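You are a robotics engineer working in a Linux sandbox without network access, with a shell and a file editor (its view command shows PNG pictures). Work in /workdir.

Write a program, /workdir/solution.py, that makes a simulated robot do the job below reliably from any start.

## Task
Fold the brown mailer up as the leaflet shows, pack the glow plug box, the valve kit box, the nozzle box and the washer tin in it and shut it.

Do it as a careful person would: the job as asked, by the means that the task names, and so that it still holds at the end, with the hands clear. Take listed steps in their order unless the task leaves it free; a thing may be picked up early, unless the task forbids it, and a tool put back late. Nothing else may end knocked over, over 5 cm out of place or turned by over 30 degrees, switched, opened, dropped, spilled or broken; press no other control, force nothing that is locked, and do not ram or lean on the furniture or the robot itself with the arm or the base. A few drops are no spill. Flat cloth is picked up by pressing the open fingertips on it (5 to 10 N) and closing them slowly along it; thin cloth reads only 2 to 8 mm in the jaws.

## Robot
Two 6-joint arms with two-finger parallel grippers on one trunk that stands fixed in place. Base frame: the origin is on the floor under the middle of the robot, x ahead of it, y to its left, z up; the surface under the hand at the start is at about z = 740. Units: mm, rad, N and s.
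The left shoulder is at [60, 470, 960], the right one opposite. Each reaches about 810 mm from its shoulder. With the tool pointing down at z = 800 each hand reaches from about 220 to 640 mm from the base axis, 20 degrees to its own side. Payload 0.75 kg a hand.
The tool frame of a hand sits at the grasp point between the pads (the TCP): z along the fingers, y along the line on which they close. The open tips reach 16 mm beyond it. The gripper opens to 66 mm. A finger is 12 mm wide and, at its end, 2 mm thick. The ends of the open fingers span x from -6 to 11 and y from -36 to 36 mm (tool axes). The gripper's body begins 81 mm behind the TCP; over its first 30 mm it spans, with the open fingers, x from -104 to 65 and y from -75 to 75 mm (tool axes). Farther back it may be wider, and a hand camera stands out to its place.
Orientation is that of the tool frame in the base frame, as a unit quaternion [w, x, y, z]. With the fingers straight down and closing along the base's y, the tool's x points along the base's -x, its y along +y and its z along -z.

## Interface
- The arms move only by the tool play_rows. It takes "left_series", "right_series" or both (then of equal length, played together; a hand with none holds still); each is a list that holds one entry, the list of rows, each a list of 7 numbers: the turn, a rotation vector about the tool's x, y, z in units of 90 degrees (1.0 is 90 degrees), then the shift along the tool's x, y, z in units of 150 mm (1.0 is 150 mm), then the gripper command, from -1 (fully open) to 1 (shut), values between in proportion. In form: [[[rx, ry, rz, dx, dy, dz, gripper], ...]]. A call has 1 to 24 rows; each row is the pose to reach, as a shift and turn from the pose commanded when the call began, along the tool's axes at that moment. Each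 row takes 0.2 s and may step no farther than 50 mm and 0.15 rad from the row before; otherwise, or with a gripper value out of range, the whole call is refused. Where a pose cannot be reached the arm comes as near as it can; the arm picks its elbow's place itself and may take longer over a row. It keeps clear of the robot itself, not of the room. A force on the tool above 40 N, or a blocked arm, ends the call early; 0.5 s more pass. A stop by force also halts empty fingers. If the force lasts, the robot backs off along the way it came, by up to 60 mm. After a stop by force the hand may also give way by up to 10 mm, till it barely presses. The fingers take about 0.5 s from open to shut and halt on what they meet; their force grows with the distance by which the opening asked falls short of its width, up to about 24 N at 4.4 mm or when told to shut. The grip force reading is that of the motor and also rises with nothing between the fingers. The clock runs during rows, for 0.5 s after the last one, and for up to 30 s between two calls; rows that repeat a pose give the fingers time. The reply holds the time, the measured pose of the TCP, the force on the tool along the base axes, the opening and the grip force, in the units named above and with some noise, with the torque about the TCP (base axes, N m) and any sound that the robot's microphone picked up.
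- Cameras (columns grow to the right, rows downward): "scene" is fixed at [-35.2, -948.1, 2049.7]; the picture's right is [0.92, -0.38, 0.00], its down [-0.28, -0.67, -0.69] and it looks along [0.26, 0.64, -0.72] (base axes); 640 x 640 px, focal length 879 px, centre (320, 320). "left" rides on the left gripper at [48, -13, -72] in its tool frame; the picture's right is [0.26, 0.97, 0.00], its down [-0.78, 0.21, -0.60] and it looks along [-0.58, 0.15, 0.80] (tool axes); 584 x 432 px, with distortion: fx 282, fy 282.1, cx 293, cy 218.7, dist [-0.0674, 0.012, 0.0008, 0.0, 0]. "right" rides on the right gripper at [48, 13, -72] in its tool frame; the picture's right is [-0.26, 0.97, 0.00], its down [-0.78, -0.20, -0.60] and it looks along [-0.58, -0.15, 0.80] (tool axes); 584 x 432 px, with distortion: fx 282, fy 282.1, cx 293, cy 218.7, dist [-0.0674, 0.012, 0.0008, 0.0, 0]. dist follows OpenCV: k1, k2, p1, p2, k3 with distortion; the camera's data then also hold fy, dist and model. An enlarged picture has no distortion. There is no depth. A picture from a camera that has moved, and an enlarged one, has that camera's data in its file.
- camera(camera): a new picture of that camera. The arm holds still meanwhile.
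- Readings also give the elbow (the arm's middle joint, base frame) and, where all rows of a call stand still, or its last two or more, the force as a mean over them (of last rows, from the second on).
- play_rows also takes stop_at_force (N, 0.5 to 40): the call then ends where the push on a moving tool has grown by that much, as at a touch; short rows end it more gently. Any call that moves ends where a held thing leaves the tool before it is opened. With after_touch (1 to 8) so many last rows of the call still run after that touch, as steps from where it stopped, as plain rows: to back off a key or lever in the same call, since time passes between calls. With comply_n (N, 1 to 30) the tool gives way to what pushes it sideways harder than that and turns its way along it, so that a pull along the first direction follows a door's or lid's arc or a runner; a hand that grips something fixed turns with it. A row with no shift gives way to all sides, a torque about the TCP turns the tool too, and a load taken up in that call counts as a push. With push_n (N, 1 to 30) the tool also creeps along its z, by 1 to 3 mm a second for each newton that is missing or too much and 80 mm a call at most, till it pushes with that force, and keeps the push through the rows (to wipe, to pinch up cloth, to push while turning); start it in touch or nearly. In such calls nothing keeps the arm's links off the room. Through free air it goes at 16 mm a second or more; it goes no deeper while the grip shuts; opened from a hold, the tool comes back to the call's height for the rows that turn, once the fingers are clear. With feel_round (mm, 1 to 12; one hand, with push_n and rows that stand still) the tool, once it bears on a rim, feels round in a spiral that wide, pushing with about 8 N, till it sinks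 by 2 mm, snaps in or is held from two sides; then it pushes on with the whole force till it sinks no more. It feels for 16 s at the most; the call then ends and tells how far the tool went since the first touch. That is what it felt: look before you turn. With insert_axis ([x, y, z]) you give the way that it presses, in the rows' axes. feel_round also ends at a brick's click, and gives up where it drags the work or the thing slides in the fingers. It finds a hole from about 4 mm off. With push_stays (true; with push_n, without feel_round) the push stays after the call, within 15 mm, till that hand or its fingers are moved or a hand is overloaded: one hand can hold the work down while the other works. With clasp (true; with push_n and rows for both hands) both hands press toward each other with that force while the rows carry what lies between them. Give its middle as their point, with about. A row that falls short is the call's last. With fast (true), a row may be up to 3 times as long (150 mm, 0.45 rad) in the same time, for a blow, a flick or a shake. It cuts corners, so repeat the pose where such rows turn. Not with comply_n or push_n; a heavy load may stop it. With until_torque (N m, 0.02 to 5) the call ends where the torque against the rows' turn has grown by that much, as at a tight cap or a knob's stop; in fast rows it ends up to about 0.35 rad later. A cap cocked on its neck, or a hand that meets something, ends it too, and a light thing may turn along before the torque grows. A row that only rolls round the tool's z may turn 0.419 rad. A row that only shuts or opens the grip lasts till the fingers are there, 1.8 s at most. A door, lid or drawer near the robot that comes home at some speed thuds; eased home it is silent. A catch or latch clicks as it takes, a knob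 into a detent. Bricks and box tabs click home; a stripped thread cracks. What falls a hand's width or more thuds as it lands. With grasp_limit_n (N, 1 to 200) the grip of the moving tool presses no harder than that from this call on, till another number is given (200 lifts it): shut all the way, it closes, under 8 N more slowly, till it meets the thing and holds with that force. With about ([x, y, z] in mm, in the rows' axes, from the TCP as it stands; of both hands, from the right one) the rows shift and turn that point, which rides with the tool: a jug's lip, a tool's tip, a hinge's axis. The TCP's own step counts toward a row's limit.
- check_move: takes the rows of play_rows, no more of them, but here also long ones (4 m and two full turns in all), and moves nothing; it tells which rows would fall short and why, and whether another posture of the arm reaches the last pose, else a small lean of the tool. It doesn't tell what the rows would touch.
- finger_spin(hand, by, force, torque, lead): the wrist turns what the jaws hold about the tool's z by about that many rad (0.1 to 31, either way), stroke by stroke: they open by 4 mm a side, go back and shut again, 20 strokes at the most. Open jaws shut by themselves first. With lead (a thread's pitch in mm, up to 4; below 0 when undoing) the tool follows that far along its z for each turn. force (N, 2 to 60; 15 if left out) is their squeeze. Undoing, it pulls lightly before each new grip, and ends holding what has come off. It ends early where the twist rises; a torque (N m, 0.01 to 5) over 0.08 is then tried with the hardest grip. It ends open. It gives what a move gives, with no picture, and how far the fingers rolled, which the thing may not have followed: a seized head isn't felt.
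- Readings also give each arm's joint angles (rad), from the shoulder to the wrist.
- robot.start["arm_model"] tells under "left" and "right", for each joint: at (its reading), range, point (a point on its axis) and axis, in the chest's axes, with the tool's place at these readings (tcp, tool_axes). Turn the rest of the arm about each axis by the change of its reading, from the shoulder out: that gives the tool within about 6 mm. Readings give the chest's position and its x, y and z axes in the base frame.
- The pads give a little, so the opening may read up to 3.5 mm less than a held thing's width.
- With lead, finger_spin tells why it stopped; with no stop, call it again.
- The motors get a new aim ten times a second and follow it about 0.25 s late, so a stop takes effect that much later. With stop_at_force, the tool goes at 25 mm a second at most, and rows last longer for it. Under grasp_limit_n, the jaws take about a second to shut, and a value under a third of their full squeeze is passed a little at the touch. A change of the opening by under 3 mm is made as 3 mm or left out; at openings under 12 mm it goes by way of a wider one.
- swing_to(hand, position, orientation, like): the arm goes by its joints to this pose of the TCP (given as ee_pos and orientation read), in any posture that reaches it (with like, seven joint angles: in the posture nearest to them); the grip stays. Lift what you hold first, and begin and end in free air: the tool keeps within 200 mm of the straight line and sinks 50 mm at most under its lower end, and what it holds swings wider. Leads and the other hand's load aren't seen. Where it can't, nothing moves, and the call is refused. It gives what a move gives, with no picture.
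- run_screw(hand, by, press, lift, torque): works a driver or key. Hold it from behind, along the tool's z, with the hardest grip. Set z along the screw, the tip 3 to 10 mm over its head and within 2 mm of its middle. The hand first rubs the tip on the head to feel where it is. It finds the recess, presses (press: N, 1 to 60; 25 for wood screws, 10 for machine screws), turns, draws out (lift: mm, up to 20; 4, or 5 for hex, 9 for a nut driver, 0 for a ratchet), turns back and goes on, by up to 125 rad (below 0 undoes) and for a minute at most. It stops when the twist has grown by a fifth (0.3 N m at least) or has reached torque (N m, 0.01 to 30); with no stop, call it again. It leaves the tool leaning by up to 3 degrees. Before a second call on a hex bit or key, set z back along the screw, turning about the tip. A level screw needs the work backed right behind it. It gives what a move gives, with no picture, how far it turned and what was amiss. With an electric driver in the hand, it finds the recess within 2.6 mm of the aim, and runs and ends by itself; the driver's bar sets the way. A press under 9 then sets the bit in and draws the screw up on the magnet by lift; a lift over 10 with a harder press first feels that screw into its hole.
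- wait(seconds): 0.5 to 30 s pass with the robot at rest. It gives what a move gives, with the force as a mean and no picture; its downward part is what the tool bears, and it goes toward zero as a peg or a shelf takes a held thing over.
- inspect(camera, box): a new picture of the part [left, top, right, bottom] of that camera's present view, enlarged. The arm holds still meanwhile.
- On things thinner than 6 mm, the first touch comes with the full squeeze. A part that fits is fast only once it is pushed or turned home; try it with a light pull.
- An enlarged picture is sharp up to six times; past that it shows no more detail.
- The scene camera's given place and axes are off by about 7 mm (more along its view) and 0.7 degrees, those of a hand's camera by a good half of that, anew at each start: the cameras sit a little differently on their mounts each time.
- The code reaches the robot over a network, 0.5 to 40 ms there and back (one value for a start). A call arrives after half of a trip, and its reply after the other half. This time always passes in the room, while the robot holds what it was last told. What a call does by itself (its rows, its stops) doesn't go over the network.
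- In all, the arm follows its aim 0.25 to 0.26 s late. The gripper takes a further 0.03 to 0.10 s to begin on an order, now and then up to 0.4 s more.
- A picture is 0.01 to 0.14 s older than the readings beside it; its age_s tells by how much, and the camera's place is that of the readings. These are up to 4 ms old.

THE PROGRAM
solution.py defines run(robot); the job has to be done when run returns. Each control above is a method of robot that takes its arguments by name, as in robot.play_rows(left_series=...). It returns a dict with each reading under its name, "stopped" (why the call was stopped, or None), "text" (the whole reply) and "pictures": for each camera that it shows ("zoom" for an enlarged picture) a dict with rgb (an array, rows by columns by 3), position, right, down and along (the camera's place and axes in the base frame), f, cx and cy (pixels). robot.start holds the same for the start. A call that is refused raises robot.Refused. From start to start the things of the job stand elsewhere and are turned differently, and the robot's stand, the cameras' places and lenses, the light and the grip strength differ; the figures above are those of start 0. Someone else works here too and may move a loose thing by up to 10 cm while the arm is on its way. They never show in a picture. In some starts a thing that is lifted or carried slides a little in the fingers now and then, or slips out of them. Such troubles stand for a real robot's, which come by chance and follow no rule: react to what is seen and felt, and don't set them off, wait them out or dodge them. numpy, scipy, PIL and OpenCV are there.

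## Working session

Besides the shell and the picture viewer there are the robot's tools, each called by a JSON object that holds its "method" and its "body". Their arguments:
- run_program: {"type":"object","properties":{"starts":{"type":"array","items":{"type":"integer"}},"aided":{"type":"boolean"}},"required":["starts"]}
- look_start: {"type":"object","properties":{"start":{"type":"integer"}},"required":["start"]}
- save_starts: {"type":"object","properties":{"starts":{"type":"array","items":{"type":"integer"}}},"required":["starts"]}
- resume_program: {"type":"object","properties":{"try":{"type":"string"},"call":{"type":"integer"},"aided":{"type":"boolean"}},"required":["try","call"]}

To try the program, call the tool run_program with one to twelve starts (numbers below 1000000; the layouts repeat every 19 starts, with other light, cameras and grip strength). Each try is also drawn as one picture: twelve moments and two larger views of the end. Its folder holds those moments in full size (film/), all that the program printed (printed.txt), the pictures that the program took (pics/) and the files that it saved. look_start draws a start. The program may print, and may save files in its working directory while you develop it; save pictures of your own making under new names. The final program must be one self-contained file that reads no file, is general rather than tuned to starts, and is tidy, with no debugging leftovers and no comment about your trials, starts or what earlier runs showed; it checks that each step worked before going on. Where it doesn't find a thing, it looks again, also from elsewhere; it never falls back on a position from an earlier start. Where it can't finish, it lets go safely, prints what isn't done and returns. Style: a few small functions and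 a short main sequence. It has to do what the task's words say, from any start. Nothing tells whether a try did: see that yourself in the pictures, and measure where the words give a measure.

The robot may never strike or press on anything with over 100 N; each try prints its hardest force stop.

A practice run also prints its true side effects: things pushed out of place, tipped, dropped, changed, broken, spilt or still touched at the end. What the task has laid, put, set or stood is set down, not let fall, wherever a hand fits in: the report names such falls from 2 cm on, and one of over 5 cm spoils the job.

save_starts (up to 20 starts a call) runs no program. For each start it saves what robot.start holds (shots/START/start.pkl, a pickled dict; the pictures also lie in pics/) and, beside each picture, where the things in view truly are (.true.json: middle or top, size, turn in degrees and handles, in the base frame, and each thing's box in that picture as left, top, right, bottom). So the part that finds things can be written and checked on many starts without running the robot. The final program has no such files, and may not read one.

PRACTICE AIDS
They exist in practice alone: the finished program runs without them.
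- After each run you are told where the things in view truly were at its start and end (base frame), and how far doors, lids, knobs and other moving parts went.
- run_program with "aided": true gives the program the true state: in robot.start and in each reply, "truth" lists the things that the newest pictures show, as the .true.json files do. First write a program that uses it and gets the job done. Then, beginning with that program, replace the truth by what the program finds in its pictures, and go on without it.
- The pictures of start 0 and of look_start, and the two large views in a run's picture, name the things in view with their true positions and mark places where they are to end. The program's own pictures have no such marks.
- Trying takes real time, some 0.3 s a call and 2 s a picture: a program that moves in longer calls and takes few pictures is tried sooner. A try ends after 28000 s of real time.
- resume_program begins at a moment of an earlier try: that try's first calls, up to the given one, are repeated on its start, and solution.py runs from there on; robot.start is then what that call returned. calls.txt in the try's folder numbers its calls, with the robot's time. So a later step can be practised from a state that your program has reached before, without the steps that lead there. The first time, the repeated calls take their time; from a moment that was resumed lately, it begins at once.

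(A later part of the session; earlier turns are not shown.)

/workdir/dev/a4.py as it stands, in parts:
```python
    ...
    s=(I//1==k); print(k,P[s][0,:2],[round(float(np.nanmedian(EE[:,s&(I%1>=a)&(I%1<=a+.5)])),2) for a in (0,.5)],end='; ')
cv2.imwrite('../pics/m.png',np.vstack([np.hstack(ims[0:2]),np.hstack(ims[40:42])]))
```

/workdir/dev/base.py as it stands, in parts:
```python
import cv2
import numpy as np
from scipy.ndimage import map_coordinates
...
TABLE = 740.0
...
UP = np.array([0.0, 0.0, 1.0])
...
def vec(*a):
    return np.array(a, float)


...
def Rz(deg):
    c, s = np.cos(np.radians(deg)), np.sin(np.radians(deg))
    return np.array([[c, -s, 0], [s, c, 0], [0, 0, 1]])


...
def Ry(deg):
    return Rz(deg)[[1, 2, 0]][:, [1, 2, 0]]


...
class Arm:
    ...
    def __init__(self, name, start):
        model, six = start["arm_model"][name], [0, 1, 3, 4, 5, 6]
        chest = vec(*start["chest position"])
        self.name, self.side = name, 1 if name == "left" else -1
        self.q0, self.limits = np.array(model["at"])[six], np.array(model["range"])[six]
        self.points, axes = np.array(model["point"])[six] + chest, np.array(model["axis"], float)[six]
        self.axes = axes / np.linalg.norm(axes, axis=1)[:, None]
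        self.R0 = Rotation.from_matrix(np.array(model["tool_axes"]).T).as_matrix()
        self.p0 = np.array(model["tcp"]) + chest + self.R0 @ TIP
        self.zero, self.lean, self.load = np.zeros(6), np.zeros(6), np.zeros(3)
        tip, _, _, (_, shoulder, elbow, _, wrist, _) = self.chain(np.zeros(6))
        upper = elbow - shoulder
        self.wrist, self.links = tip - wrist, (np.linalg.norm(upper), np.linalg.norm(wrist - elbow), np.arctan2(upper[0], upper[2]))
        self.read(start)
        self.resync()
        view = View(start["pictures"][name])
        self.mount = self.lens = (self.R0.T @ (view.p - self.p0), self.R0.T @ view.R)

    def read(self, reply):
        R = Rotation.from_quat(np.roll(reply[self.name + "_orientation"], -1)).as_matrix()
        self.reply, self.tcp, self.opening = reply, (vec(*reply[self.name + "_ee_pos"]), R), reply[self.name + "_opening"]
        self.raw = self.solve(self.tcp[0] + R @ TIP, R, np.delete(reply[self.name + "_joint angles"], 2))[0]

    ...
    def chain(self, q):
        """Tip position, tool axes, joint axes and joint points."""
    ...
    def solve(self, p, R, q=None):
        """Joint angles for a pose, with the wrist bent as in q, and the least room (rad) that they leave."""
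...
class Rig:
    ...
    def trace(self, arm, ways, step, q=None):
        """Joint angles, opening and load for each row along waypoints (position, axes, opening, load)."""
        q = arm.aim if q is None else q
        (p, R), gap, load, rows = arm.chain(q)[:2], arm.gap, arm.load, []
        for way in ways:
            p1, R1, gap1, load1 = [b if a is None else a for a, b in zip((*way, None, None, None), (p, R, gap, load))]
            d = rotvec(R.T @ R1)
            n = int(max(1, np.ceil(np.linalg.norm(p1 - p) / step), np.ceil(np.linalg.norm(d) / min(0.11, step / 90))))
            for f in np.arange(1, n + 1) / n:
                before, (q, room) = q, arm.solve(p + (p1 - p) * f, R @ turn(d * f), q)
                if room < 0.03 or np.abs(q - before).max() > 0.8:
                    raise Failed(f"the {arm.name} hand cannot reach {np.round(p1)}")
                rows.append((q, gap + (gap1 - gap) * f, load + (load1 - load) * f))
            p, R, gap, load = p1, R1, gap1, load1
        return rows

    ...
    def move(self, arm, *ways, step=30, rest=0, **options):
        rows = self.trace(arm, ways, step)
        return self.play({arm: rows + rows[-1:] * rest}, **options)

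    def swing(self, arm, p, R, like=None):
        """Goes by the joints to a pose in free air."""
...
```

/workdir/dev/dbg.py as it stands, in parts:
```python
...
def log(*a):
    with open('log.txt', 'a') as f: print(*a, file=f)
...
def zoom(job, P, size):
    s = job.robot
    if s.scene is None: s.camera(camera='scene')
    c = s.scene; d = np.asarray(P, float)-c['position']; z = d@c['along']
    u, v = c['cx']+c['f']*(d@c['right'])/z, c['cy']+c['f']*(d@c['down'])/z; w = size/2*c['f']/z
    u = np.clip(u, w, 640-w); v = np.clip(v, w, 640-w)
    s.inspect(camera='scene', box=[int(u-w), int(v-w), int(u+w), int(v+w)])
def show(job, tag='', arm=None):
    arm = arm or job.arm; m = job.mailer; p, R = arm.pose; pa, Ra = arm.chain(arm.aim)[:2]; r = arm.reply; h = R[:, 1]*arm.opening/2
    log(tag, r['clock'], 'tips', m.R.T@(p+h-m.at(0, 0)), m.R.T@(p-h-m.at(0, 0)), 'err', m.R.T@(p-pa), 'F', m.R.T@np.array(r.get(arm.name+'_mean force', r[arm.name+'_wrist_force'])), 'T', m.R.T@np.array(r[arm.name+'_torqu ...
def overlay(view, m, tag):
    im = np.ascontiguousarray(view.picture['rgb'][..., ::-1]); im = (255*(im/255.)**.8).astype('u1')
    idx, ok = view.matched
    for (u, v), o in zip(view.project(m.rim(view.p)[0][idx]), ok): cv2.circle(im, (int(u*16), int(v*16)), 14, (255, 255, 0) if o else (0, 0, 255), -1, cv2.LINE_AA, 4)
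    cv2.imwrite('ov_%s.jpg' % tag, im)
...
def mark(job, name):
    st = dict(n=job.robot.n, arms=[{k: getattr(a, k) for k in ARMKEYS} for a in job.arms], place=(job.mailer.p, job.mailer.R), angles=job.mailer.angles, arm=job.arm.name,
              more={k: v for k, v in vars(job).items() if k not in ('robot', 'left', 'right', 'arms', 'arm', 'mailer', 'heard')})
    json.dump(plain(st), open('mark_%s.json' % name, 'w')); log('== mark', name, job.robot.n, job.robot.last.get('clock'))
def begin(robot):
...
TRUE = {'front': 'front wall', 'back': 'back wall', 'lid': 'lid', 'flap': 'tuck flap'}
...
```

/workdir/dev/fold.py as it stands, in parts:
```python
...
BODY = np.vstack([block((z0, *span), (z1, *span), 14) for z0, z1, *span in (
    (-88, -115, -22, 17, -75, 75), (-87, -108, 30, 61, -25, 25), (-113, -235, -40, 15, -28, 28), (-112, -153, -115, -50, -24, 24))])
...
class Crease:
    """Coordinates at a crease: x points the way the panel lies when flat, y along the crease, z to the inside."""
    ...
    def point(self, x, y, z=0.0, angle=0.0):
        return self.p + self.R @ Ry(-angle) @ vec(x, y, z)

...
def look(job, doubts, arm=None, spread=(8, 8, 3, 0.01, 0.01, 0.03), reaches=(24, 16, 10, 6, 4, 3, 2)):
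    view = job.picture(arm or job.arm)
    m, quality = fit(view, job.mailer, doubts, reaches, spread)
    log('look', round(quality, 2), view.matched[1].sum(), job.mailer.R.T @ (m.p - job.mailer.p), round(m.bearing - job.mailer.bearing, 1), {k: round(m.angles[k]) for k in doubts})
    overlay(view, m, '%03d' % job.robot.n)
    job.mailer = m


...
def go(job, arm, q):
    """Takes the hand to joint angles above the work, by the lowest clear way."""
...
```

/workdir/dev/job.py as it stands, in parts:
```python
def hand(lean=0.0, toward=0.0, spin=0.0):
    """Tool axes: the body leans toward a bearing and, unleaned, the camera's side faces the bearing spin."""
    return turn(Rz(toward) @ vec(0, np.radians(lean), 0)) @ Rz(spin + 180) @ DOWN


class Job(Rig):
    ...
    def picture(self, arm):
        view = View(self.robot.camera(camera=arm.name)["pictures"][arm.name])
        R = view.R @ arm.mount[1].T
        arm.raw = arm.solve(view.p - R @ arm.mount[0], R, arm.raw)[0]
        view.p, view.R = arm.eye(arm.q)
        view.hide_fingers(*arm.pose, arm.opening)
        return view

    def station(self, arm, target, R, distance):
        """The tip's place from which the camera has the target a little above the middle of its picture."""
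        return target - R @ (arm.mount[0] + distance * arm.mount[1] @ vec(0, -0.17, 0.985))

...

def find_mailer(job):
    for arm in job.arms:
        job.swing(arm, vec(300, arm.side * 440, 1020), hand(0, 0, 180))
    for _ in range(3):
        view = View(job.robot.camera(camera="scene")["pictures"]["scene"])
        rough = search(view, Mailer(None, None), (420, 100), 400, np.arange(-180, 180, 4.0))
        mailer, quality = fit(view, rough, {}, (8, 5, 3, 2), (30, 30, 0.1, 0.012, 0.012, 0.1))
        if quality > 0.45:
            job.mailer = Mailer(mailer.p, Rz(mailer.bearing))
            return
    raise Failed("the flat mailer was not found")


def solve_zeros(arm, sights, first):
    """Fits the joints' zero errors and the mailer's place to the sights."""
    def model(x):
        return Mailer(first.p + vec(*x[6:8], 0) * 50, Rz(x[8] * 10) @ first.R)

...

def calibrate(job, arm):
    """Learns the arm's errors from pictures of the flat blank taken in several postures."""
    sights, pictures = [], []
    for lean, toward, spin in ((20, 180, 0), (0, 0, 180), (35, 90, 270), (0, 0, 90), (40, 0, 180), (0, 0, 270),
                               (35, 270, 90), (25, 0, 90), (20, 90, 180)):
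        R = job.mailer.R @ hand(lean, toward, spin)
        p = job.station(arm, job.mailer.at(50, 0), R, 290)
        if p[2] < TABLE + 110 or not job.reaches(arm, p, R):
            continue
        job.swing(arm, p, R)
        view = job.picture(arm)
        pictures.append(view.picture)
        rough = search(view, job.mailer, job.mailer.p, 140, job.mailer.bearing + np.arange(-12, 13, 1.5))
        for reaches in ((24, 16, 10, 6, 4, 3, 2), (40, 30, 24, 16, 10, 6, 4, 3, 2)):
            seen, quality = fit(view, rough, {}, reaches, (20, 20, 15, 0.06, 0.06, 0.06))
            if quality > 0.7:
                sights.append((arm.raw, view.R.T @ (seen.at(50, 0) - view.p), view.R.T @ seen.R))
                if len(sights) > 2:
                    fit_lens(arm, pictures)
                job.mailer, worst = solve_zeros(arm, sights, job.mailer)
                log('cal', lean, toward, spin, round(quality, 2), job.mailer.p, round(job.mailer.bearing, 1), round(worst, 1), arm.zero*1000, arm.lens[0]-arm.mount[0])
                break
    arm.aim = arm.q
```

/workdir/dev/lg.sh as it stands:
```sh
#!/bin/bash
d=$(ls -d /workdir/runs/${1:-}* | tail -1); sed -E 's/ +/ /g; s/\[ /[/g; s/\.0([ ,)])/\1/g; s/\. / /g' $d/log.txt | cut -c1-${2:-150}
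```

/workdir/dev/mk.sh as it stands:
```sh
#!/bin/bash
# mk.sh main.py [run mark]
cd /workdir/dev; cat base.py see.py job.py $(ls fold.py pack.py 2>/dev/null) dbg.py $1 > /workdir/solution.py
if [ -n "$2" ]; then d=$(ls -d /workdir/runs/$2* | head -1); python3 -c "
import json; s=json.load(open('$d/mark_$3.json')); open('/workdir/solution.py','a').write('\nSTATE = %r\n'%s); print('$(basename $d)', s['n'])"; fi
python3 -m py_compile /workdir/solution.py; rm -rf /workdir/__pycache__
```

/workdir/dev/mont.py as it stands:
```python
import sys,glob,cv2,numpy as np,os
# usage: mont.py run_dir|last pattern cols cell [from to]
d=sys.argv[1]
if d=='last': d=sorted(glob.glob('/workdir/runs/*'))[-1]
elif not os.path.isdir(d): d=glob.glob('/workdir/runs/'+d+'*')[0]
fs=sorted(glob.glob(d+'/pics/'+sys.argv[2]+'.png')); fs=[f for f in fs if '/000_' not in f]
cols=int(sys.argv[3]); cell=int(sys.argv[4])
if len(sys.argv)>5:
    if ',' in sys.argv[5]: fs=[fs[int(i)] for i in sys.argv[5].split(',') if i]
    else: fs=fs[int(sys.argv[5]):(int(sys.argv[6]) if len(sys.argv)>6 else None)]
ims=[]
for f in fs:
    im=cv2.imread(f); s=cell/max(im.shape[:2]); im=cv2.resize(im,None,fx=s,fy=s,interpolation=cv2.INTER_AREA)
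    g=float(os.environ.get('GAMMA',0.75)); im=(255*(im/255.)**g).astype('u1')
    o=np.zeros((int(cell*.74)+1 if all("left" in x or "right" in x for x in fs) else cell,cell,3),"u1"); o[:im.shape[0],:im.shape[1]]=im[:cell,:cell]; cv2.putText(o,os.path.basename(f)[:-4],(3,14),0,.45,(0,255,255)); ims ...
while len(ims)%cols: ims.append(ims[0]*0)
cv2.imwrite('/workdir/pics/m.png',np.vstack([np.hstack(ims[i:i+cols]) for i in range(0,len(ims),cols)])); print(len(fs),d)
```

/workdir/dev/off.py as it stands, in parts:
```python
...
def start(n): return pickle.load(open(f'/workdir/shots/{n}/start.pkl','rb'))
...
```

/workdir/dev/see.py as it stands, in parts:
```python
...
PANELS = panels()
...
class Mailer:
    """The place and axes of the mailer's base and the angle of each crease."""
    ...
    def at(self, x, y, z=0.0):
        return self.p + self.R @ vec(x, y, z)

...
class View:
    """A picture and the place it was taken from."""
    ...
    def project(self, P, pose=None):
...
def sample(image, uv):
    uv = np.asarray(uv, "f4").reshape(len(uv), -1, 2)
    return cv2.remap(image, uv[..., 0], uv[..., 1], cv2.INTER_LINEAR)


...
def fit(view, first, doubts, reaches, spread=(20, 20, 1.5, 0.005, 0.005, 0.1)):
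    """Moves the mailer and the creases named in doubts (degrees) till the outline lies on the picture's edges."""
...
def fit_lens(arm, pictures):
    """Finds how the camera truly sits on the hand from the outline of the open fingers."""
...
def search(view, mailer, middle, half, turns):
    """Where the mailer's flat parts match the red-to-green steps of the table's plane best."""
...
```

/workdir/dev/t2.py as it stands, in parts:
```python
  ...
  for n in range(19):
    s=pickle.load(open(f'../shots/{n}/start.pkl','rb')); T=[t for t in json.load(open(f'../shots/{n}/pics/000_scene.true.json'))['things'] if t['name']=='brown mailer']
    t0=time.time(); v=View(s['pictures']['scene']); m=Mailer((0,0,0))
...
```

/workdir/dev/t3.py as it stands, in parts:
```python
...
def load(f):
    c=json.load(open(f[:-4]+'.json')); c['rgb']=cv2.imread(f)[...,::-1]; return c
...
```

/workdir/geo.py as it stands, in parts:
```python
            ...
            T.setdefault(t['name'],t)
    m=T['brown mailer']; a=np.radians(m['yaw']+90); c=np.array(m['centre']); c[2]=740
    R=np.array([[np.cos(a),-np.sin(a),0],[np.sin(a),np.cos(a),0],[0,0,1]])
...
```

View /workdir/start0/pics/000_scene.png

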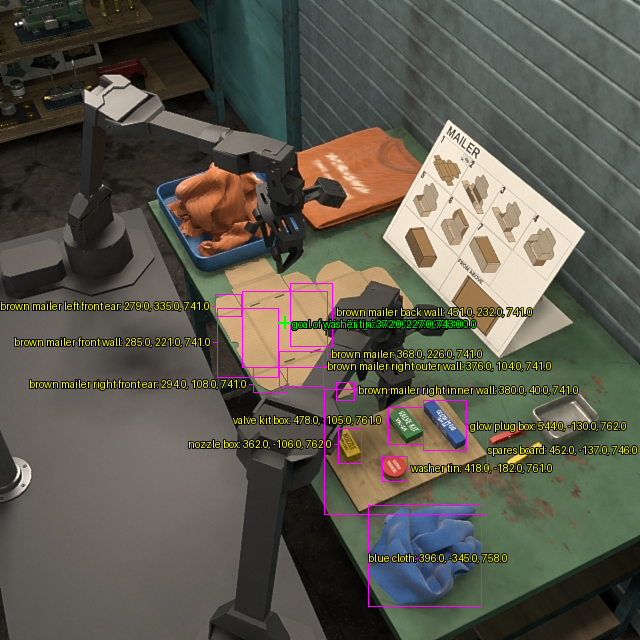

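```bash
cd /workdir/dev; cat > maps2.py <<'E'
import pickle,json,sys
exec(open('base.py').read()+open('see.py').read())
ims=[]
for n in map(int,sys.argv[1:]):
    s=pickle.load(open(f'../shots/{n}/start.pkl','rb')); T=json.load(open(f'../shots/{n}/pics/000_scene.true.json'))['things']
    v=View(s['pictures']['scene']); c=2.2
    X,Y=np.meshgrid(np.arange(820,120,-c),np.arange(700,-400,-c),indexing='ij')
    im=np.ascontiguousarray(sample(v.picture['rgb'],v.project(np.stack([X,Y,X*0+742],-1)))[...,::-1]); im=(255*(im/255.)**.75).astype('u1')
    px=lambda x,y:(int((700-y)/c),int((820-x)/c))
    for r in (570,735): cv2.circle(im,px(60,-470),int(r/c),(0,0,255),1); cv2.circle(im,px(60,470),int(r/c),(255,255,0),1)
    t=[t for t in T if t['name']=='brown mailer'][0]; m=Mailer(vec(*t['centre']),Rz(t['yaw']+90))
    for _,_,_,o in PANELS.values(): cv2.polylines(im,[np.array([px(*m.at(*p)[:2]) for p in o])],True,(255,255,255))
    for t in T:
        if 'size' in t and 'centre' in t and 'mailer' not in t['name']:
            cv2.polylines(im,[np.array([px(*(vec(*t['centre'])+Rz(t['yaw'])@vec(a*t['size'][0]/2,b*t['size'][1]/2,0))[:2]) for a,b in((1,1),(1,-1),(-1,-1),(-1,1))])],True,(0,255,255))
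    cv2.putText(im,str(n),(5,20),0,.7,(0,255,255),2); ims.append(im)
while len(ims)%3: ims.append(ims[0]*0)
cv2.imwrite('../pics/m.png',np.vstack([np.hstack(ims[i:i+3]) for i in range(0,len(ims),3)]))
E
python3 maps2.py 4 12 13 15 17 2 7 18 9
python3 - <<'E'
import json,numpy as np
for n in range(19):
    T={}
    for c in ('scene','left','right'):
        T.update({t['name']:t for t in json.load(open(f'/workdir/shots/{n}/pics/000_{c}.true.json'))['things']})
    f=lambda p:'%d/%d'%(np.hypot(p[0]-60,p[1]-470),np.hypot(p[0]-60,p[1]+470))
    print(n,*[k[:4]+' '+f(T[k]['centre']) for k in('brown mailer','glow plug box','valve kit box','nozzle box','washer tin') if k in T])
E
```

```text
0 brow 392/761 glow 770/591 valv 710/554 nozz 650/472 wash 743/459
1 brow 461/710 glow 834/514 valv 771/481 nozz 701/408 wash 795/384
2 brow 448/793 glow 757/627 valv 697/590 nozz 635/506 wash 728/495
3 brow 431/760 glow 785/658 valv 727/612 nozz 672/516 wash 765/521
4 brow 348/860 glow 703/687 valv 644/648 nozz 585/562 wash 677/554
5 brow 555/572 glow 799/286 valv 853/318 nozz 916/418 wash 822/414
6 brow 409/750 glow 671/425 valv 715/462 nozz 760/564 wash 667/556
7 brow 452/792 glow 804/656 valv 745/609 nozz 689/512 wash 781/519
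8 brow 377/771 glow 752/598 valv 697/557 nozz 650/465 wash 741/463
9 brow 405/773 glow 774/630 valv 711/594 nozz 645/511 wash 738/498
10 brow 421/735 glow 756/569 valv 699/531 nozz 649/446 wash 740/436
11 brow 434/684 glow 808/589 valv 751/544 nozz 699/450 wash 791/453
12 brow 440/913 glow 704/639 valv 637/623 nozz 548/573 wash 641/526
13 brow 280/833 glow 668/652 valv 610/616 nozz 560/533 wash 652/520
14 brow 474/681 glow 834/539 valv 774/499 nozz 715/412 wash 809/405
15 brow 333/886 glow 665/724 valv 602/690 nozz 533/613 wash 627/594
16 brow 459/682 glow 847/526 valv 792/480 nozz 743/384 wash 834/390
17 brow 347/844 glow 683/658 valv 618/635 nozz 541/572 wash 636/537
18 brow 376/792 glow 735/619 valv 674/587 nozz 607/513 wash 700/490
```

View /workdir/pics/m.png

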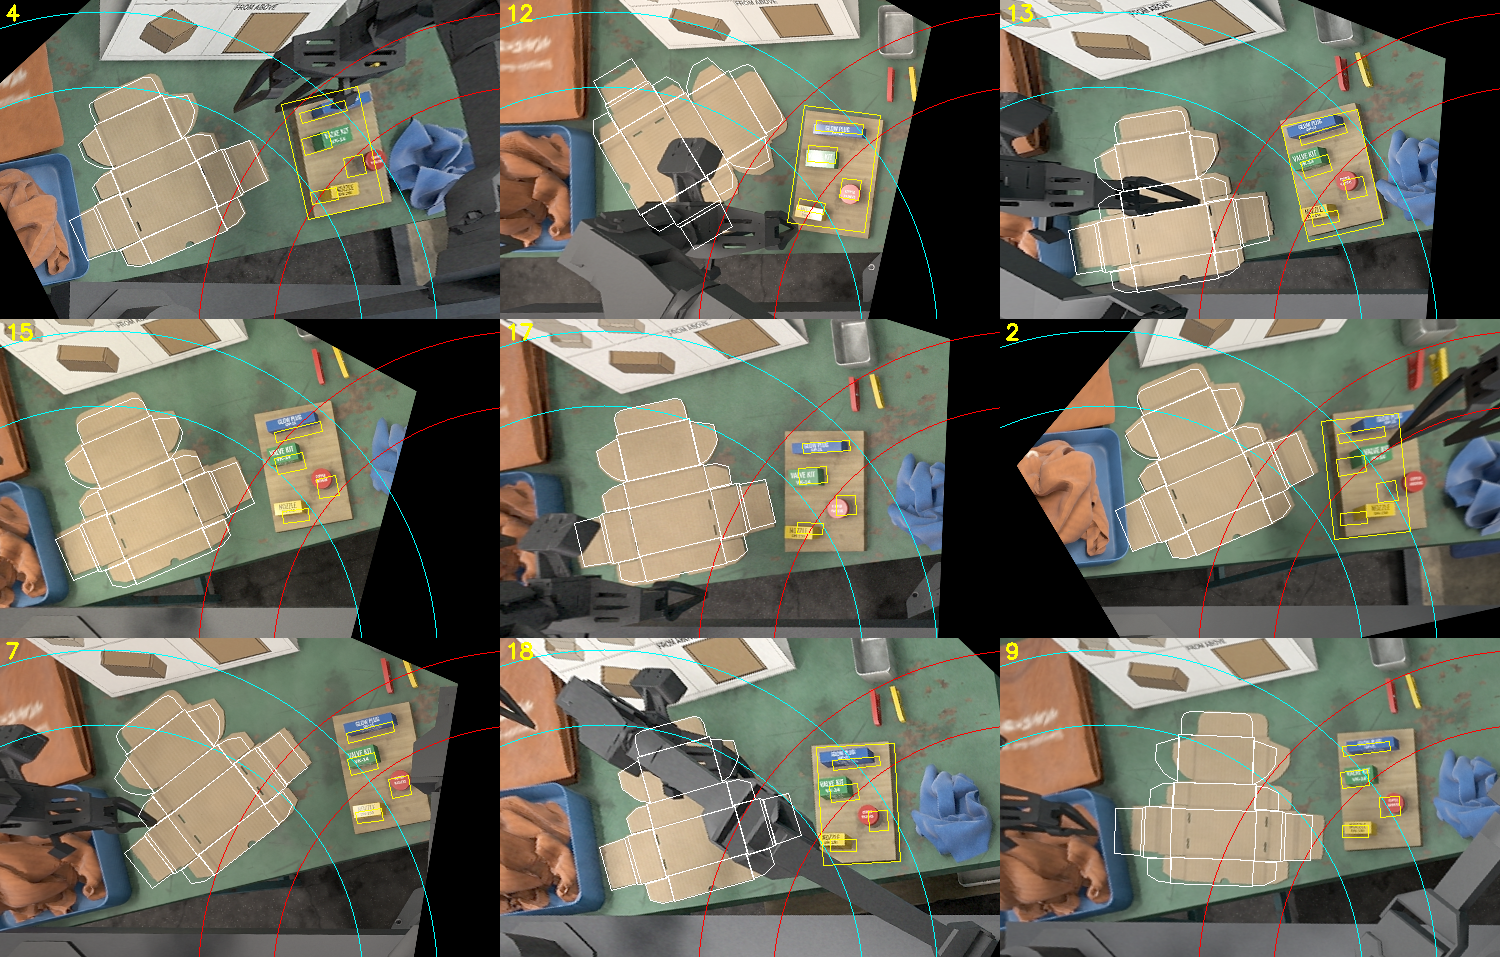

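```bash
cd /workdir/dev; python3 - <<'E'
s=open('job.py').read()
a=s.index('def calibrate(')
s=s[:a]+'''def outlooks(job, arm, count):
    """Joint angles from which the hand's camera sees the blank, as unlike each other as they can be."""
    found, target = [], job.mailer.at(50, 0)
    for lean, toward, spin, distance in product((0, 20, 38), range(0, 360, 45), range(0, 360, 20), (290, 380)):
        R = hand(lean, toward, spin)
        p = job.station(arm, target, R, distance)
        (q, room), body = arm.solve(p, R), p + BODY[::9] @ R.T
        if room > 0.15 and q[4] > 0.3 and p[2] > TABLE + 125 and 230 < body[:, 0].min() and body[:, 0].max() < target[0] + 170:
            found.append((q, distance))
    chosen = []
    while found and len(chosen) < count:
        chosen.append(max(found, key=lambda f: min([np.linalg.norm(f[0] - q) for q in chosen or [arm.q]]) / f[1])[0])
    return sorted(chosen, key=lambda q: q[5])


def calibrate(job, arm):
    """Learns the arm's errors from pictures of the flat blank taken in several postures."""
    sights, pictures = [], []
    for q in outlooks(job, arm, 7):
        job.swing(arm, *arm.chain(q)[:2], q)
        view = job.picture(arm)
        pictures.append(view.picture)
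        rough = search(view, job.mailer, job.mailer.p, 140, job.mailer.bearing + np.arange(-12, 13, 1.5))
        for reaches in ((24, 16, 10, 6, 4, 3, 2), (40, 30, 24, 16, 10, 6, 4, 3, 2)):
            seen, quality = fit(view, rough, {}, reaches, (20, 20, 15, 0.06, 0.06, 0.06))
            overlay(view, seen, '%03d' % job.robot.n)
            if quality > QMIN[0]:
                sights.append((arm.raw, view.R.T @ (seen.at(50, 0) - view.p), view.R.T @ seen.R))
                if len(sights) > 2:
                    fit_lens(arm, pictures)
                job.mailer, worst = solve_zeros(arm, sights, job.mailer)
                log('cal', round(quality, 2), job.mailer.p, round(job.mailer.bearing, 1), round(worst, 1), arm.zero*1000)
                break
        else: log('miss', round(quality, 2))
    arm.aim = arm.q
    park(job, arm)
'''
s=s.replace('''def find_mailer(job):
    for arm in job.arms:
        job.swing(arm, vec(300, arm.side * 440, 1020), hand(0, 0, 180))
''','''def park(job, arm):
    job.swing(arm, vec(300, arm.side * 440, 1020), hand(0, 0, 180))


def find_mailer(job):
    for arm in job.arms:
        park(job, arm)
''')
s=s.replace("Rz(x[8] * 10) @ first.R)","Rz(x[8] * 10) @ first.R, first.angles)")
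open('job.py','w').write(s)
s=open('base.py').read()
s=s.replace("import cv2\n","from itertools import product\n\nimport cv2\n",1)
open('base.py','w').write(s)
open('dbg.py','a').write('''QMIN = [0.7]
def T(job, *names): return {n: job.robot.T.get('brown mailer ' + TRUE[n], {}).get('now') for n in names}
FAKE = lambda job: 'ake' in str(type(job.robot.robot))
''')
E
cat > m5.py <<'E'
def run(robot):
    job = begin(robot); L, Rt = job.arms; QMIN[0] = 0.55
    park(job, L); keep = job.mailer
    calibrate(job, Rt); log(keep.p, keep.bearing); mark(job, 'rcal')
    m = job.mailer
    p = m.at(-22, -55, 3); d = Rt.points[1] - p; t = np.degrees(np.arctan2(d[1], d[0])); R = hand(40, t, t); p = p + UP * 3.5
    job.swing(Rt, p + UP * 90, R); job.move(Rt, (p + UP * 5, R, 50)); job.move(Rt, (p, R, 50), (p, R, 50, -18 * UP), step=4, rest=1); show(job, 'hold', Rt)
    job.mailer = keep
    def pose(wall, gap, up=0):
        c = Crease(job.mailer, 'back'); R = c.R @ hand(0, 0, 180)
        return c.point(58, -82, 0, wall) + c.R @ vec(63, 0, 15 + up), R, gap
    go(job, L, L.solve(*pose(0, 30, 75)[:2])[0]); look(job, {}, spread=(15, 15, 3, .01, .01, .05))
    job.move(L, pose(0, 30), step=10)
    job.move(L, pose(0, 0), rest=3, grasp_limit_n=200); log(L.opening); mark(job, 'grip')
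    for wall in range(20, 161, 20):
        job.move(L, pose(wall - 10, 0), pose(wall, 0), step=8); log(wall, T(job, 'back', 'lid'), np.array(L.reply['left_wrist_force']))
        if wall in (60, 120, 160): zoom(job, job.mailer.at(50, 0, 40), 450)
E
./mk.sh m5.py 023 two; python3 fake.py 0; cut -c1-150 /tmp/fk/log.txt
```

```text
023_start0 174
ok 0 24 calls 9 pics 39 s
cal 0.96 [352.1 223.7 738.3] 3.1 0.0 [-0.2 -0.3  2.1  3.4  4.8  0.8]
cal 0.9 [352.7 223.4 738.3] 3.1 1.0 [0.4 0.4 0.7 0.4 5.4 1. ]
cal 0.96 [352.9 223.  738.3] 3.1 1.3 [ 0.4  1.4 -0.4 -0.9  6.2  2.4]
cal 0.87 [352.6 222.1 738.3] 3.2 1.2 [-0.2  0.6  1.6  0.   5.9 -0.4]
cal 0.86 [352.3 221.8 738.3] 3.2 1.5 [-0.1  1.4  0.9  0.1  6.5 -1. ]
cal 0.98 [351.9 221.5 738.3] 3.2 1.8 [-0.3  1.1  1.9  0.8  6.8 -1.8]
cal 0.98 [352.  221.7 738.3] 3.2 2.1 [-0.1  2.3  0.5  0.5  6.9 -1.6]
[354.1 226.  738.3] 3.4272997568243664
== mark rcal 190 18
hold 22.4 tips [-44.4 -43.8   6.4] [  0.3 -66.1   6.6] err [-0.  0. -0.] F [ 0.2 -1.  -0.1] T [-0.1  0.4  0.1] op 50.0 0.0
look 0.45 27 [-0.1 -1.   0.5] 0.2 {}
2.5
== mark grip 198 28.7
20 {'back': None, 'lid': None} [-0.7 -0.6  1. ]
40 {'back': None, 'lid': None} [-0.7 -0.6  1. ]
60 {'back': None, 'lid': None} [-0.7 -0.6  1. ]
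80 {'back': None, 'lid': None} [-0.7 -0.6  1. ]
100 {'back': None, 'lid': None} [-0.7 -0.6  1. ]
120 {'back': None, 'lid': None} [-0.7 -0.6  1. ]
140 {'back': None, 'lid': None} [-0.7 -0.6  1. ]
160 {'back': None, 'lid': None} [-0.7 -0.6  1. ]
```

{"method": "resume_program", "body": {"try": "023_start0", "call": 174, "aided": true}}

```text
start 0: the program ran to its end; ended at 289 s after 36 calls; force stops 0; side effects: mailer is still touched; mailer right dust is still touched; mailer flap is still touched; picture: runs/037_start0/film.png
truly, at the start (base frame, mm): brown mailer middle [368.0, 226.0, 741.0], turned -86.0 degrees; glow plug box middle [544.0, -130.0, 762.0], turned -83.0 degrees; brown mailer inside top [372.0, 227.0, 743.0], turned -86.0 degrees; valve kit box middle [478.0, -105.0, 761.0], turned -83.0 degrees; nozzle box middle [362.0, -106.0, 762.0], turned -89.0 degrees; washer tin middle [418.0, -182.0, 761.0], turned -86.0 degrees; spares board middle [452.0, -137.0, 746.0], turned -86.0 degrees; blue cloth middle [396.0, -345.0, 758.0], its own corners [[513.0, -305.0, 751.0], [476.0, -386.0, 741.0], [299.0, -335.0, 741.0], [396.0, -254.0, 748.0]], 26% lying open; brown mailer right front ear middle [294.0, 108.0, 741.0], turned to -0.0 degrees (shut 90.0, open 0.0); brown mailer right outer wall middle [376.0, 104.0, 741.0], turned to -0.0 degrees (shut 90.0, open 0.0); brown mailer right wall top middle [378.0, 72.0, 741.0], turned to 0.0 degrees (shut 90.0, open 0.0); brown mailer front wall middle [285.0, 221.0, 741.0], turned to 0.0 degrees (shut 90.0, open 0.0); brown mailer right inner wall middle [380.0, 40.0, 741.0], turned to 0.0 degrees (shut 90.0, open 0.0); brown mailer right back ear middle [456.0, 118.0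, 741.0], turned to 0.0 degrees (shut 90.0, open 0.0); brown mailer back wall middle [451.0, 232.0, 741.0], turned to -0.0 degrees (shut 90.0, open 0.0); brown mailer left front ear middle [279.0, 335.0, 741.0], turned to -0.0 degrees (shut 90.0, open 0.0)
truly, at the end (base frame, mm): brown mailer middle [342.0, 235.0, 742.0], turned -84.0 degrees; glow plug box middle [544.0, -130.0, 762.0], turned -83.0 degrees; brown mailer inside top [346.0, 235.0, 743.0], turned -84.0 degrees; valve kit box middle [478.0, -105.0, 761.0], turned -83.0 degrees; nozzle box middle [362.0, -106.0, 762.0], turned -89.0 degrees; washer tin middle [418.0, -182.0, 761.0], turned -86.0 degrees; brown mailer right lid wing middle [462.0, 164.0, 799.0], turned to 88.4 degrees (shut 90.0, open 0.0); brown mailer right outer wall middle [355.0, 113.0, 742.0], turned to 0.2 degrees (shut 90.0, open 0.0); brown mailer right front ear middle [273.0, 113.0, 742.0], turned to 0.1 degrees (shut 90.0, open 0.0); brown mailer front wall middle [260.0, 226.0, 742.0], turned to 1.1 degrees (shut 90.0, open 0.0); brown mailer lid middle [473.0, 249.0, 790.0], turned to 68.3 degrees (shut 90.0, open 0.0); brown mailer right back ear middle [435.0, 130.0, 742.0], turned to 0.2 degrees (shut 90.0, open 0.0); brown mailer tuck flap middle [485.0, 250.0, 863.0], turned to 36.8 degrees (shut 90.0, open 0.0); brown mailer right wall top middle [358.0, 81.0, 742.0], turned to -0.0 degrees (shut 90.0, open 0.0); brown mailer back wall middle [425.0, 243.0, 741.0], turned to -0.0 degrees (shut 90.0, open 0.0); brown mailer right inner wall middle [362.0, 49.0, 742.0], turned to -0.0 degrees (shut 90.0, open 0.0)
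truly, parts that move: brown mailer right front ear turns from 90 (shut) to 0 (open) degrees: -0 at the start, -0 to 0.1 on the way, 0.1 at the end; brown mailer right outer wall turns from 90 (shut) to 0 (open) degrees: -0 at the start, -0 to 0.4 on the way, 0.2 at the end; brown mailer right wall top turns from 90 (shut) to 0 (open) degrees: 0 at the start, 0 to 0 on the way, -0 at the end; brown mailer front wall turns from 90 (shut) to 0 (open) degrees: 0 at the start, 0 to 1.5 on the way, 1.1 at the end; brown mailer right inner wall turns from 90 (shut) to 0 (open) degrees: 0 at the start, 0 to 0 on the way, -0 at the end; brown mailer right back ear turns from 90 (shut) to 0 (open) degrees: 0 at the start, 0 to 0.2 on the way, 0.2 at the end; brown mailer back wall turns from 90 (shut) to 0 (open) degrees: -0 at the start, -0 to 38.1 on the way, -0 at the end; brown mailer left front ear turns from 90 (shut) to 0 (open) degrees: -0 at the start, -0 to -0 on the way, 0 at the end
```

```bash
cd /workdir/dev; ./lg.sh "" 170; python3 mont.py last '*zoom*' 3 420
```

```text
 #175 LLW=92 x=362 y=228 z=742 yaw=4
 #176 RLW=91 TF=92
cal 0.9 [365.9 232.5 738.3] 2.4 0 [7.8 6.5 2.1 -1.2 -4.5 -2.3]
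cal 0.85 [369.1 231.5 738.3] 4.4 1.8 [-0.5 30 -44.3 21.9 11.4 -58.1]
cal 0.75 [366.7 233.1 738.3] 4 3.9 [2.6 25 -40 7.5 5.8 -44.7]
cal 0.89 [367.8 231.4 738.3] 3.9 5 [-0.4 20.5 -32.5 11.7 2.6 -49 ]
cal 0.9 [365.6 232.4 738.3] 4.1 8.3 [2 22.9 -34.7 12.3 1.7 -52 ]
cal 0.85 [367.3 232.6 738.3] 3.9 8 [0.2 24.7 -38 11.5 1.1 -48.9]
cal 0.91 [365.2 233.3 738.3] 4.1 7.8 [1.4 23.6 -36.5 13.5 0.4 -50.7]
[354.1 226 738.3] 3.4272997568243664
== mark rcal 190 267.0
hold 271.6 tips [-48.6 -40.9 5.4] [-4.1 -64.1 5.6] err [-4.4 2.5 -1 ] F [-3.6 -3.6 15.3] T [-0.4 0.5 0.3] op 50.2 0.1
look 0.62 37 [0.7 -1.3 1 ] 0.8 {}
2.1
== mark grip 198 278.6
 #199 BW=9 L=-5
20 {'back': 9.2, 'lid': -4.7} [17.2 -10.6 -8.6]
 #200 BW=15 L=-1
40 {'back': 14.6, 'lid': -1.0} [17.3 -10.6 -6.8]
 #201 BW=22 TF=89 x=359 yaw=6 tilt=2
60 {'back': 22.5, 'lid': 0.1} [17.4 -8.6 -6.2]
 #204 BW=31 L=1 TF=78
80 {'back': 31.4, 'lid': 0.9} [18.2 -8.9 -1.9]
 #205 BW=37 L=2 TF=69 x=353 y=231 tilt=0
100 {'back': 37.3, 'lid': 2.5} [18.4 -7.8 1 ]
 #206 L=7 TF=64 x=350
120 {'back': 38.1, 'lid': 7.0} [20.2 -7.2 6.5]
 #208 BW=32 L=15 x=344 y=234
140 {'back': 31.6, 'lid': 14.9} [22.5 -3.7 11.8]
 #209 BW=-0 RLW=88 L=68 TF=37
160 {'back': -0, 'lid': 68.3} [14.2 -0.7 19.8]
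3 /workdir/runs/037_start0
```

View /workdir/pics/m.png

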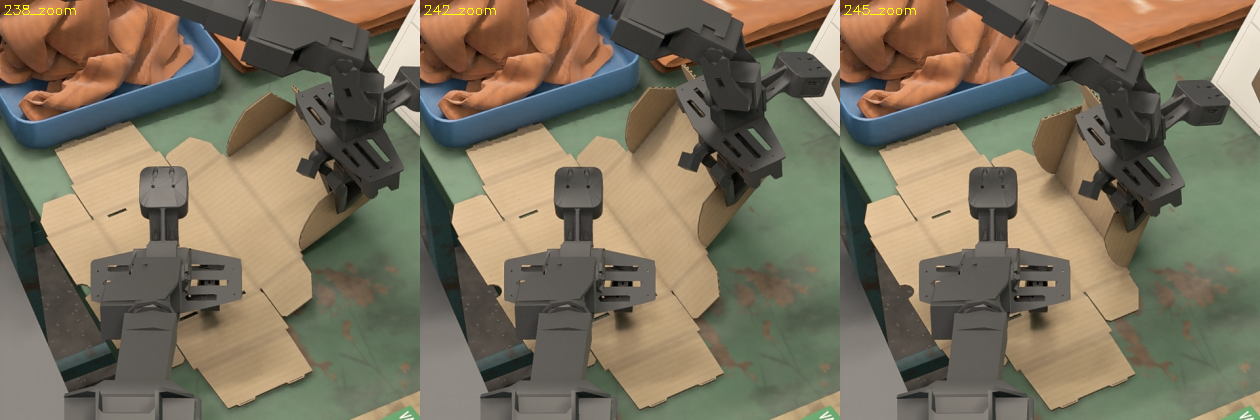

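```bash
cd /workdir/dev; cat > m5.py <<'E'
def run(robot):
    job = begin(robot); L, Rt = job.arms
    m = job.mailer
    p = m.at(-10, -55, 3); d = Rt.points[1] - p; t = np.degrees(np.arctan2(d[1], d[0])); R = hand(45, t, t); p = p + UP * 3.5
    job.swing(Rt, p + UP * 90, R); job.move(Rt, (p + UP * 5, R, 50)); job.move(Rt, (p, R, 50), (p, R, 50, -22 * UP), step=4, rest=1)
    job.mailer = Mailer(vec(354.1, 226, 738.3), Rz(3.43), m.angles)
    def pose(wall, gap, up=0):
        c = Crease(job.mailer, 'back'); R = c.R @ Ry(wall / 3) @ hand(0, 0, 180)
        return c.point(58, -82, 0, wall) + c.R @ Ry(wall / 3) @ vec(26, 0, 6 + up), R, gap
    go(job, L, L.solve(*pose(0, 30, 75)[:2])[0]); look(job, {}, spread=(15, 15, 3, .01, .01, .05))
    job.move(L, pose(0, 30), step=10)
    job.move(L, pose(0, 0), rest=3, grasp_limit_n=200); log(L.opening)
    for wall in range(15, 91, 15):
        job.move(L, pose(wall, 0), step=8); log(wall, T(job, 'back', 'lid'), np.array(L.reply['left_wrist_force']))
    zoom(job, job.mailer.at(50, 0, 40), 450)
E
./mk.sh m5.py 037 rcal; python3 fake.py 0
```

```text
037_start0 190
0 FAILED File "/workdir/solution.py", line 169, in play
    reply = self.take(self.robot.play_rows(**series, **options))
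                      ~~~~~~~~~~~~~~~~~~~~^^^^^^^^^^^^^^^^^^^^^
  File "/workdir/solution.py", line 707, in call
    try: r = getattr(s.robot, name)(**k)
             ~~~~~~~~~~~~~~~~~~~~~~^^^^^
  File "/workdir/dev/fake.py", line 33, in play_rows
    assert np.linalg.norm(p-pp)<50 and Rot.from_matrix(RR.T@R).magnitude()<.15,('step',p-pp,Rot.from_matrix(RR.T@R).magnitude())
           ^^^^^^^^^^^^^^^^^^^^^^^^^^^^^^^^^^^^^^^^^^^^^^^^^^^^^^^^^^^^^^^^^^^
AssertionError: ('step', array([ -9.7, -21.3, -49.6]), 0.11466127801786899)
```

{"method": "resume_program", "body": {"try": "037_start0", "call": 190, "aided": true}}

```text
start 0: the program crashed; ended at 270 s after 3 calls; force stops 0; side effects: none; picture: runs/038_start0/film.png
truly, at the start (base frame, mm): brown mailer middle [368.0, 226.0, 741.0], turned -86.0 degrees; glow plug box middle [544.0, -130.0, 762.0], turned -83.0 degrees; brown mailer inside top [372.0, 227.0, 743.0], turned -86.0 degrees; valve kit box middle [478.0, -105.0, 761.0], turned -83.0 degrees; nozzle box middle [362.0, -106.0, 762.0], turned -89.0 degrees; washer tin middle [418.0, -182.0, 761.0], turned -86.0 degrees; spares board middle [452.0, -137.0, 746.0], turned -86.0 degrees; blue cloth middle [396.0, -345.0, 758.0], its own corners [[513.0, -305.0, 751.0], [476.0, -386.0, 741.0], [299.0, -335.0, 741.0], [396.0, -254.0, 748.0]], 26% lying open; brown mailer right front ear middle [294.0, 108.0, 741.0], turned to -0.0 degrees (shut 90.0, open 0.0); brown mailer right outer wall middle [376.0, 104.0, 741.0], turned to -0.0 degrees (shut 90.0, open 0.0); brown mailer right wall top middle [378.0, 72.0, 741.0], turned to 0.0 degrees (shut 90.0, open 0.0); brown mailer front wall middle [285.0, 221.0, 741.0],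 turned to 0.0 degrees (shut 90.0, open 0.0); brown mailer right inner wall middle [380.0, 40.0, 741.0], turned to 0.0 degrees (shut 90.0, open 0.0); brown mailer right back ear middle [456.0, 118.0, 741.0], turned to 0.0 degrees (shut 90.0, open 0.0); brown mailer back wall middle [451.0, 232.0, 741.0], turned to -0.0 degrees (shut 90.0, open 0.0); brown mailer left front ear middle [279.0, 335.0, 741.0], turned to -0.0 degrees (shut 90.0, open 0.0)
truly, at the end (base frame, mm): brown mailer middle [362.0, 228.0, 742.0], turned -86.0 degrees; glow plug box middle [544.0, -130.0, 762.0], turned -83.0 degrees; brown mailer inside top [366.0, 229.0, 743.0], turned -86.0 degrees; valve kit box middle [478.0, -105.0, 761.0], turned -83.0 degrees; nozzle box middle [362.0, -106.0, 762.0], turned -89.0 degrees; washer tin middle [418.0, -182.0, 761.0], turned -86.0 degrees; brown mailer right outer wall middle [371.0, 106.0, 742.0], turned to 0.1 degrees (shut 90.0, open 0.0); brown mailer front wall middle [279.0, 222.0, 742.0], turned to 0.0 degrees (shut 90.0, open 0.0); brown mailer right wall top middle [374.0, 74.0, 742.0], turned to -0.0 degrees (shut 90.0, open 0.0); brown mailer right back ear middle [452.0, 121.0, 742.0], turned to 0.1 degrees (shut 90.0, open 0.0); brown mailer back wall middle [445.0, 235.0, 742.0], turned to -0.0 degrees (shut 90.0, open 0.0); brown mailer right inner wall middle [376.0, 42.0, 742.0], turned to -0.0 degrees (shut 90.0, open 0.0); brown mailer left outer wall middle [352.0, 350.0, 742.0], turned to 0.0 degrees (shut 90.0, open 0.0); brown mailer left front ear middle [272.0, 335.0, 742.0], turned to 0.0 degrees (shut 90.0, open 0.0); brown mailer right lid wing middle [533.0, 160.0, 763.0], turned to 91.4 degrees (shut 90.0,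 open 0.0); brown mailer lid middle [526.0, 241.0, 741.0], turned to 0.0 degrees (shut 90.0, open 0.0)
truly, parts that move: brown mailer right front ear turns from 90 (shut) to 0 (open) degrees: -0 at the start, -0 to 0.1 on the way, 0.1 at the end; brown mailer right outer wall turns from 90 (shut) to 0 (open) degrees: -0 at the start, -0 to 0.1 on the way, 0.1 at the end; brown mailer right wall top turns from 90 (shut) to 0 (open) degrees: 0 at the start, 0 to 0 on the way, -0 at the end; brown mailer front wall turns from 90 (shut) to 0 (open) degrees: 0 at the start, 0 to 0 on the way, 0 at the end; brown mailer right inner wall turns from 90 (shut) to 0 (open) degrees: 0 at the start, 0 to 0 on the way, -0 at the end; brown mailer right back ear turns from 90 (shut) to 0 (open) degrees: 0 at the start, 0 to 0.1 on the way, 0.1 at the end; brown mailer back wall turns from 90 (shut) to 0 (open) degrees: -0 at the start, -0 to -0 on the way, -0 at the end; brown mailer left front ear turns from 90 (shut) to 0 (open) degrees: -0 at the start, -0 to -0 on the way, 0 at the end
Traceback (most recent call last):
  File "solution.py", line 787, in run
    job.swing(Rt, p + UP * 90, R); job.move(Rt, (p + UP * 5, R, 50)); job.move(Rt, (p, R, 50), (p, R, 50, -22 * UP), step=4, rest=1)
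                                                                      ~~~~~~~~^^^^^^^^^^^^^^^^^^^^^^^^^^^^^^^^^^^^^^^^^^^^^^^^^^^^^^
  File "solution.py", line 178, in move
    return self.play({arm: rows + rows[-1:] * rest}, **options)
           ~~~~~~~~~^^^^^^^^^^^^^^^^^^^^^^^^^^^^^^^^^^^^^^^^^^^
  File "solution.py", line 169, in play
    reply = self.take(self.robot.play_rows(**series, **options))
                      ~~~~~~~~~~~~~~~~~~~~^^^^^^^^^^^^^^^^^^^^^
  File "solution.py", line 707, in call
    try: r = getattr(s.robot, name)(**k)
             ~~~~~~~~~~~~~~~~~~~~~~^^^^^
Refused: row 3 steps farther than a row can; nothing moved
```

```bash
cd /workdir/dev; python3 - <<'E'
s=open('base.py').read()
s=s.replace("np.ceil(np.linalg.norm(d) / min(0.11, step / 90))))","np.ceil(np.linalg.norm(d) / min(0.11, step / 90)),\n                        np.ceil(np.linalg.norm(load1 - load) / 8)))")
open('base.py','w').write(s)
E
./mk.sh m5.py 037 rcal; python3 fake.py 0
```

```text
037_start0 190
ok 0 13 calls 2 pics 17 s
```

{"method": "resume_program", "body": {"try": "037_start0", "call": 190, "aided": true}}

```text
start 0: the program ran to its end; ended at 285 s after 16 calls; force stops 0; side effects: mailer is still touched; mailer right dust is still touched; mailer flap is still touched; picture: runs/039_start0/film.png
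truly, at the start (base frame, mm): brown mailer middle [368.0, 226.0, 741.0], turned -86.0 degrees; glow plug box middle [544.0, -130.0, 762.0], turned -83.0 degrees; brown mailer inside top [372.0, 227.0, 743.0], turned -86.0 degrees; valve kit box middle [478.0, -105.0, 761.0], turned -83.0 degrees; nozzle box middle [362.0, -106.0, 762.0], turned -89.0 degrees; washer tin middle [418.0, -182.0, 761.0], turned -86.0 degrees; spares board middle [452.0, -137.0, 746.0], turned -86.0 degrees; blue cloth middle [396.0, -345.0, 758.0], its own corners [[513.0, -305.0, 751.0], [476.0, -386.0, 741.0], [299.0, -335.0, 741.0], [396.0, -254.0, 748.0]], 26% lying open; brown mailer right front ear middle [294.0, 108.0, 741.0], turned to -0.0 degrees (shut 90.0, open 0.0); brown mailer right outer wall middle [376.0, 104.0, 741.0], turned to -0.0 degrees (shut 90.0, open 0.0); brown mailer right wall top middle [378.0, 72.0, 741.0], turned to 0.0 degrees (shut 90.0, open 0.0); brown mailer front wall middle [285.0, 221.0, 741.0], turned to 0.0 degrees (shut 90.0, open 0.0); brown mailer right inner wall middle [380.0, 40.0, 741.0], turned to 0.0 degrees (shut 90.0, open 0.0); brown mailer right back ear middle [456.0, 118.0, 741.0], turned to 0.0 degrees (shut 90.0, open 0.0); brown mailer back wall middle [451.0, 232.0, 741.0], turned to -0.0 degrees (shut 90.0, open 0.0); brown mailer left front ear middle [279.0, 335.0, 741.0], turned to -0.0 degrees (shut 90.0, open 0.0)
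truly, at the end (base frame, mm): brown mailer middle [348.0, 234.0, 741.0], turned -84.0 degrees; glow plug box middle [544.0, -130.0, 762.0], turned -83.0 degrees; brown mailer inside top [352.0, 234.0, 743.0], turned -84.0 degrees; valve kit box middle [478.0, -105.0, 761.0], turned -83.0 degrees; nozzle box middle [362.0, -106.0, 762.0], turned -89.0 degrees; washer tin middle [418.0, -182.0, 761.0], turned -86.0 degrees; brown mailer right lid wing middle [490.0, 167.0, 823.0], turned to 90.7 degrees (shut 90.0, open 0.0); brown mailer right outer wall middle [361.0, 112.0, 742.0], turned to 0.1 degrees (shut 90.0, open 0.0); brown mailer right back ear middle [435.0, 129.0, 759.0], turned to 0.1 degrees (shut 90.0, open 0.0); brown mailer lid middle [492.0, 249.0, 804.0], turned to -9.3 degrees (shut 90.0, open 0.0); brown mailer right front ear middle [279.0, 112.0, 742.0], turned to 0.1 degrees (shut 90.0, open 0.0); brown mailer front wall middle [266.0, 225.0, 742.0], turned to 0.4 degrees (shut 90.0, open 0.0); brown mailer right wall top middle [365.0, 80.0, 742.0], turned to -0.0 degrees (shut 90.0, open 0.0); brown mailer back wall middle [424.0, 242.0, 760.0], turned to 39.2 degrees (shut 90.0, open 0.0); brown mailer tuck flap middle [532.0, 254.0, 855.0], turned to 71.3 degrees (shut 90.0, open 0.0); brown mailer right inner wall middle [368.0, 48.0, 742.0], turned to -0.0 degrees (shut 90.0, open 0.0)
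truly, parts that move: brown mailer right front ear turns from 90 (shut) to 0 (open) degrees: -0 at the start, -0 to 0.1 on the way, 0.1 at the end; brown mailer right outer wall turns from 90 (shut) to 0 (open) degrees: -0 at the start, -0 to 0.1 on the way, 0.1 at the end; brown mailer right wall top turns from 90 (shut) to 0 (open) degrees: 0 at the start, 0 to 0 on the way, -0 at the end; brown mailer front wall turns from 90 (shut) to 0 (open) degrees: 0 at the start, 0 to 0.4 on the way, 0.4 at the end; brown mailer right inner wall turns from 90 (shut) to 0 (open) degrees: 0 at the start, 0 to 0 on the way, -0 at the end; brown mailer right back ear turns from 90 (shut) to 0 (open) degrees: 0 at the start, 0 to 0.1 on the way, 0.1 at the end; brown mailer back wall turns from 90 (shut) to 0 (open) degrees: -0 at the start, -0 to 39.2 on the way, 39.2 at the end; brown mailer left front ear turns from 90 (shut) to 0 (open) degrees: -0 at the start, -0 to -0 on the way, 0 at the end
```

```bash
cd /workdir/dev; ./lg.sh "" 170; python3 mont.py last '*zoom*' 1 500
```

```text
 #191 RLW=91 x=362 y=228 z=742 yaw=4
 #194 TF=92
look 0.74 45 [1.5 3.1 1.2] -0.4 {}
2.1
 #199 BW=9 L=-9
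15 {'back': 9.3, 'lid': -9.4} [-11.2 7.2 -1.9]
 #200 BW=16
30 {'back': 16, 'lid': -8.9} [-12.1 7.1 -3.7]
 #201 BW=24
45 {'back': 24.4, 'lid': -8.5} [-10.3 6.2 -4.2]
 #202 BW=31 L=-8 x=359 yaw=6
60 {'back': 31.3, 'lid': -7.8} [-8 5.2 -2.9]
 #203 BW=37 TF=85 x=356 y=231
75 {'back': 36.8, 'lid': -7.9} [-5 5.3 -0.8]
 #204 TF=71 x=349 y=234
90 {'back': 39.2, 'lid': -9.2} [3.3 1.2 0.3]
 #206 L=-9
1 /workdir/runs/039_start0
```

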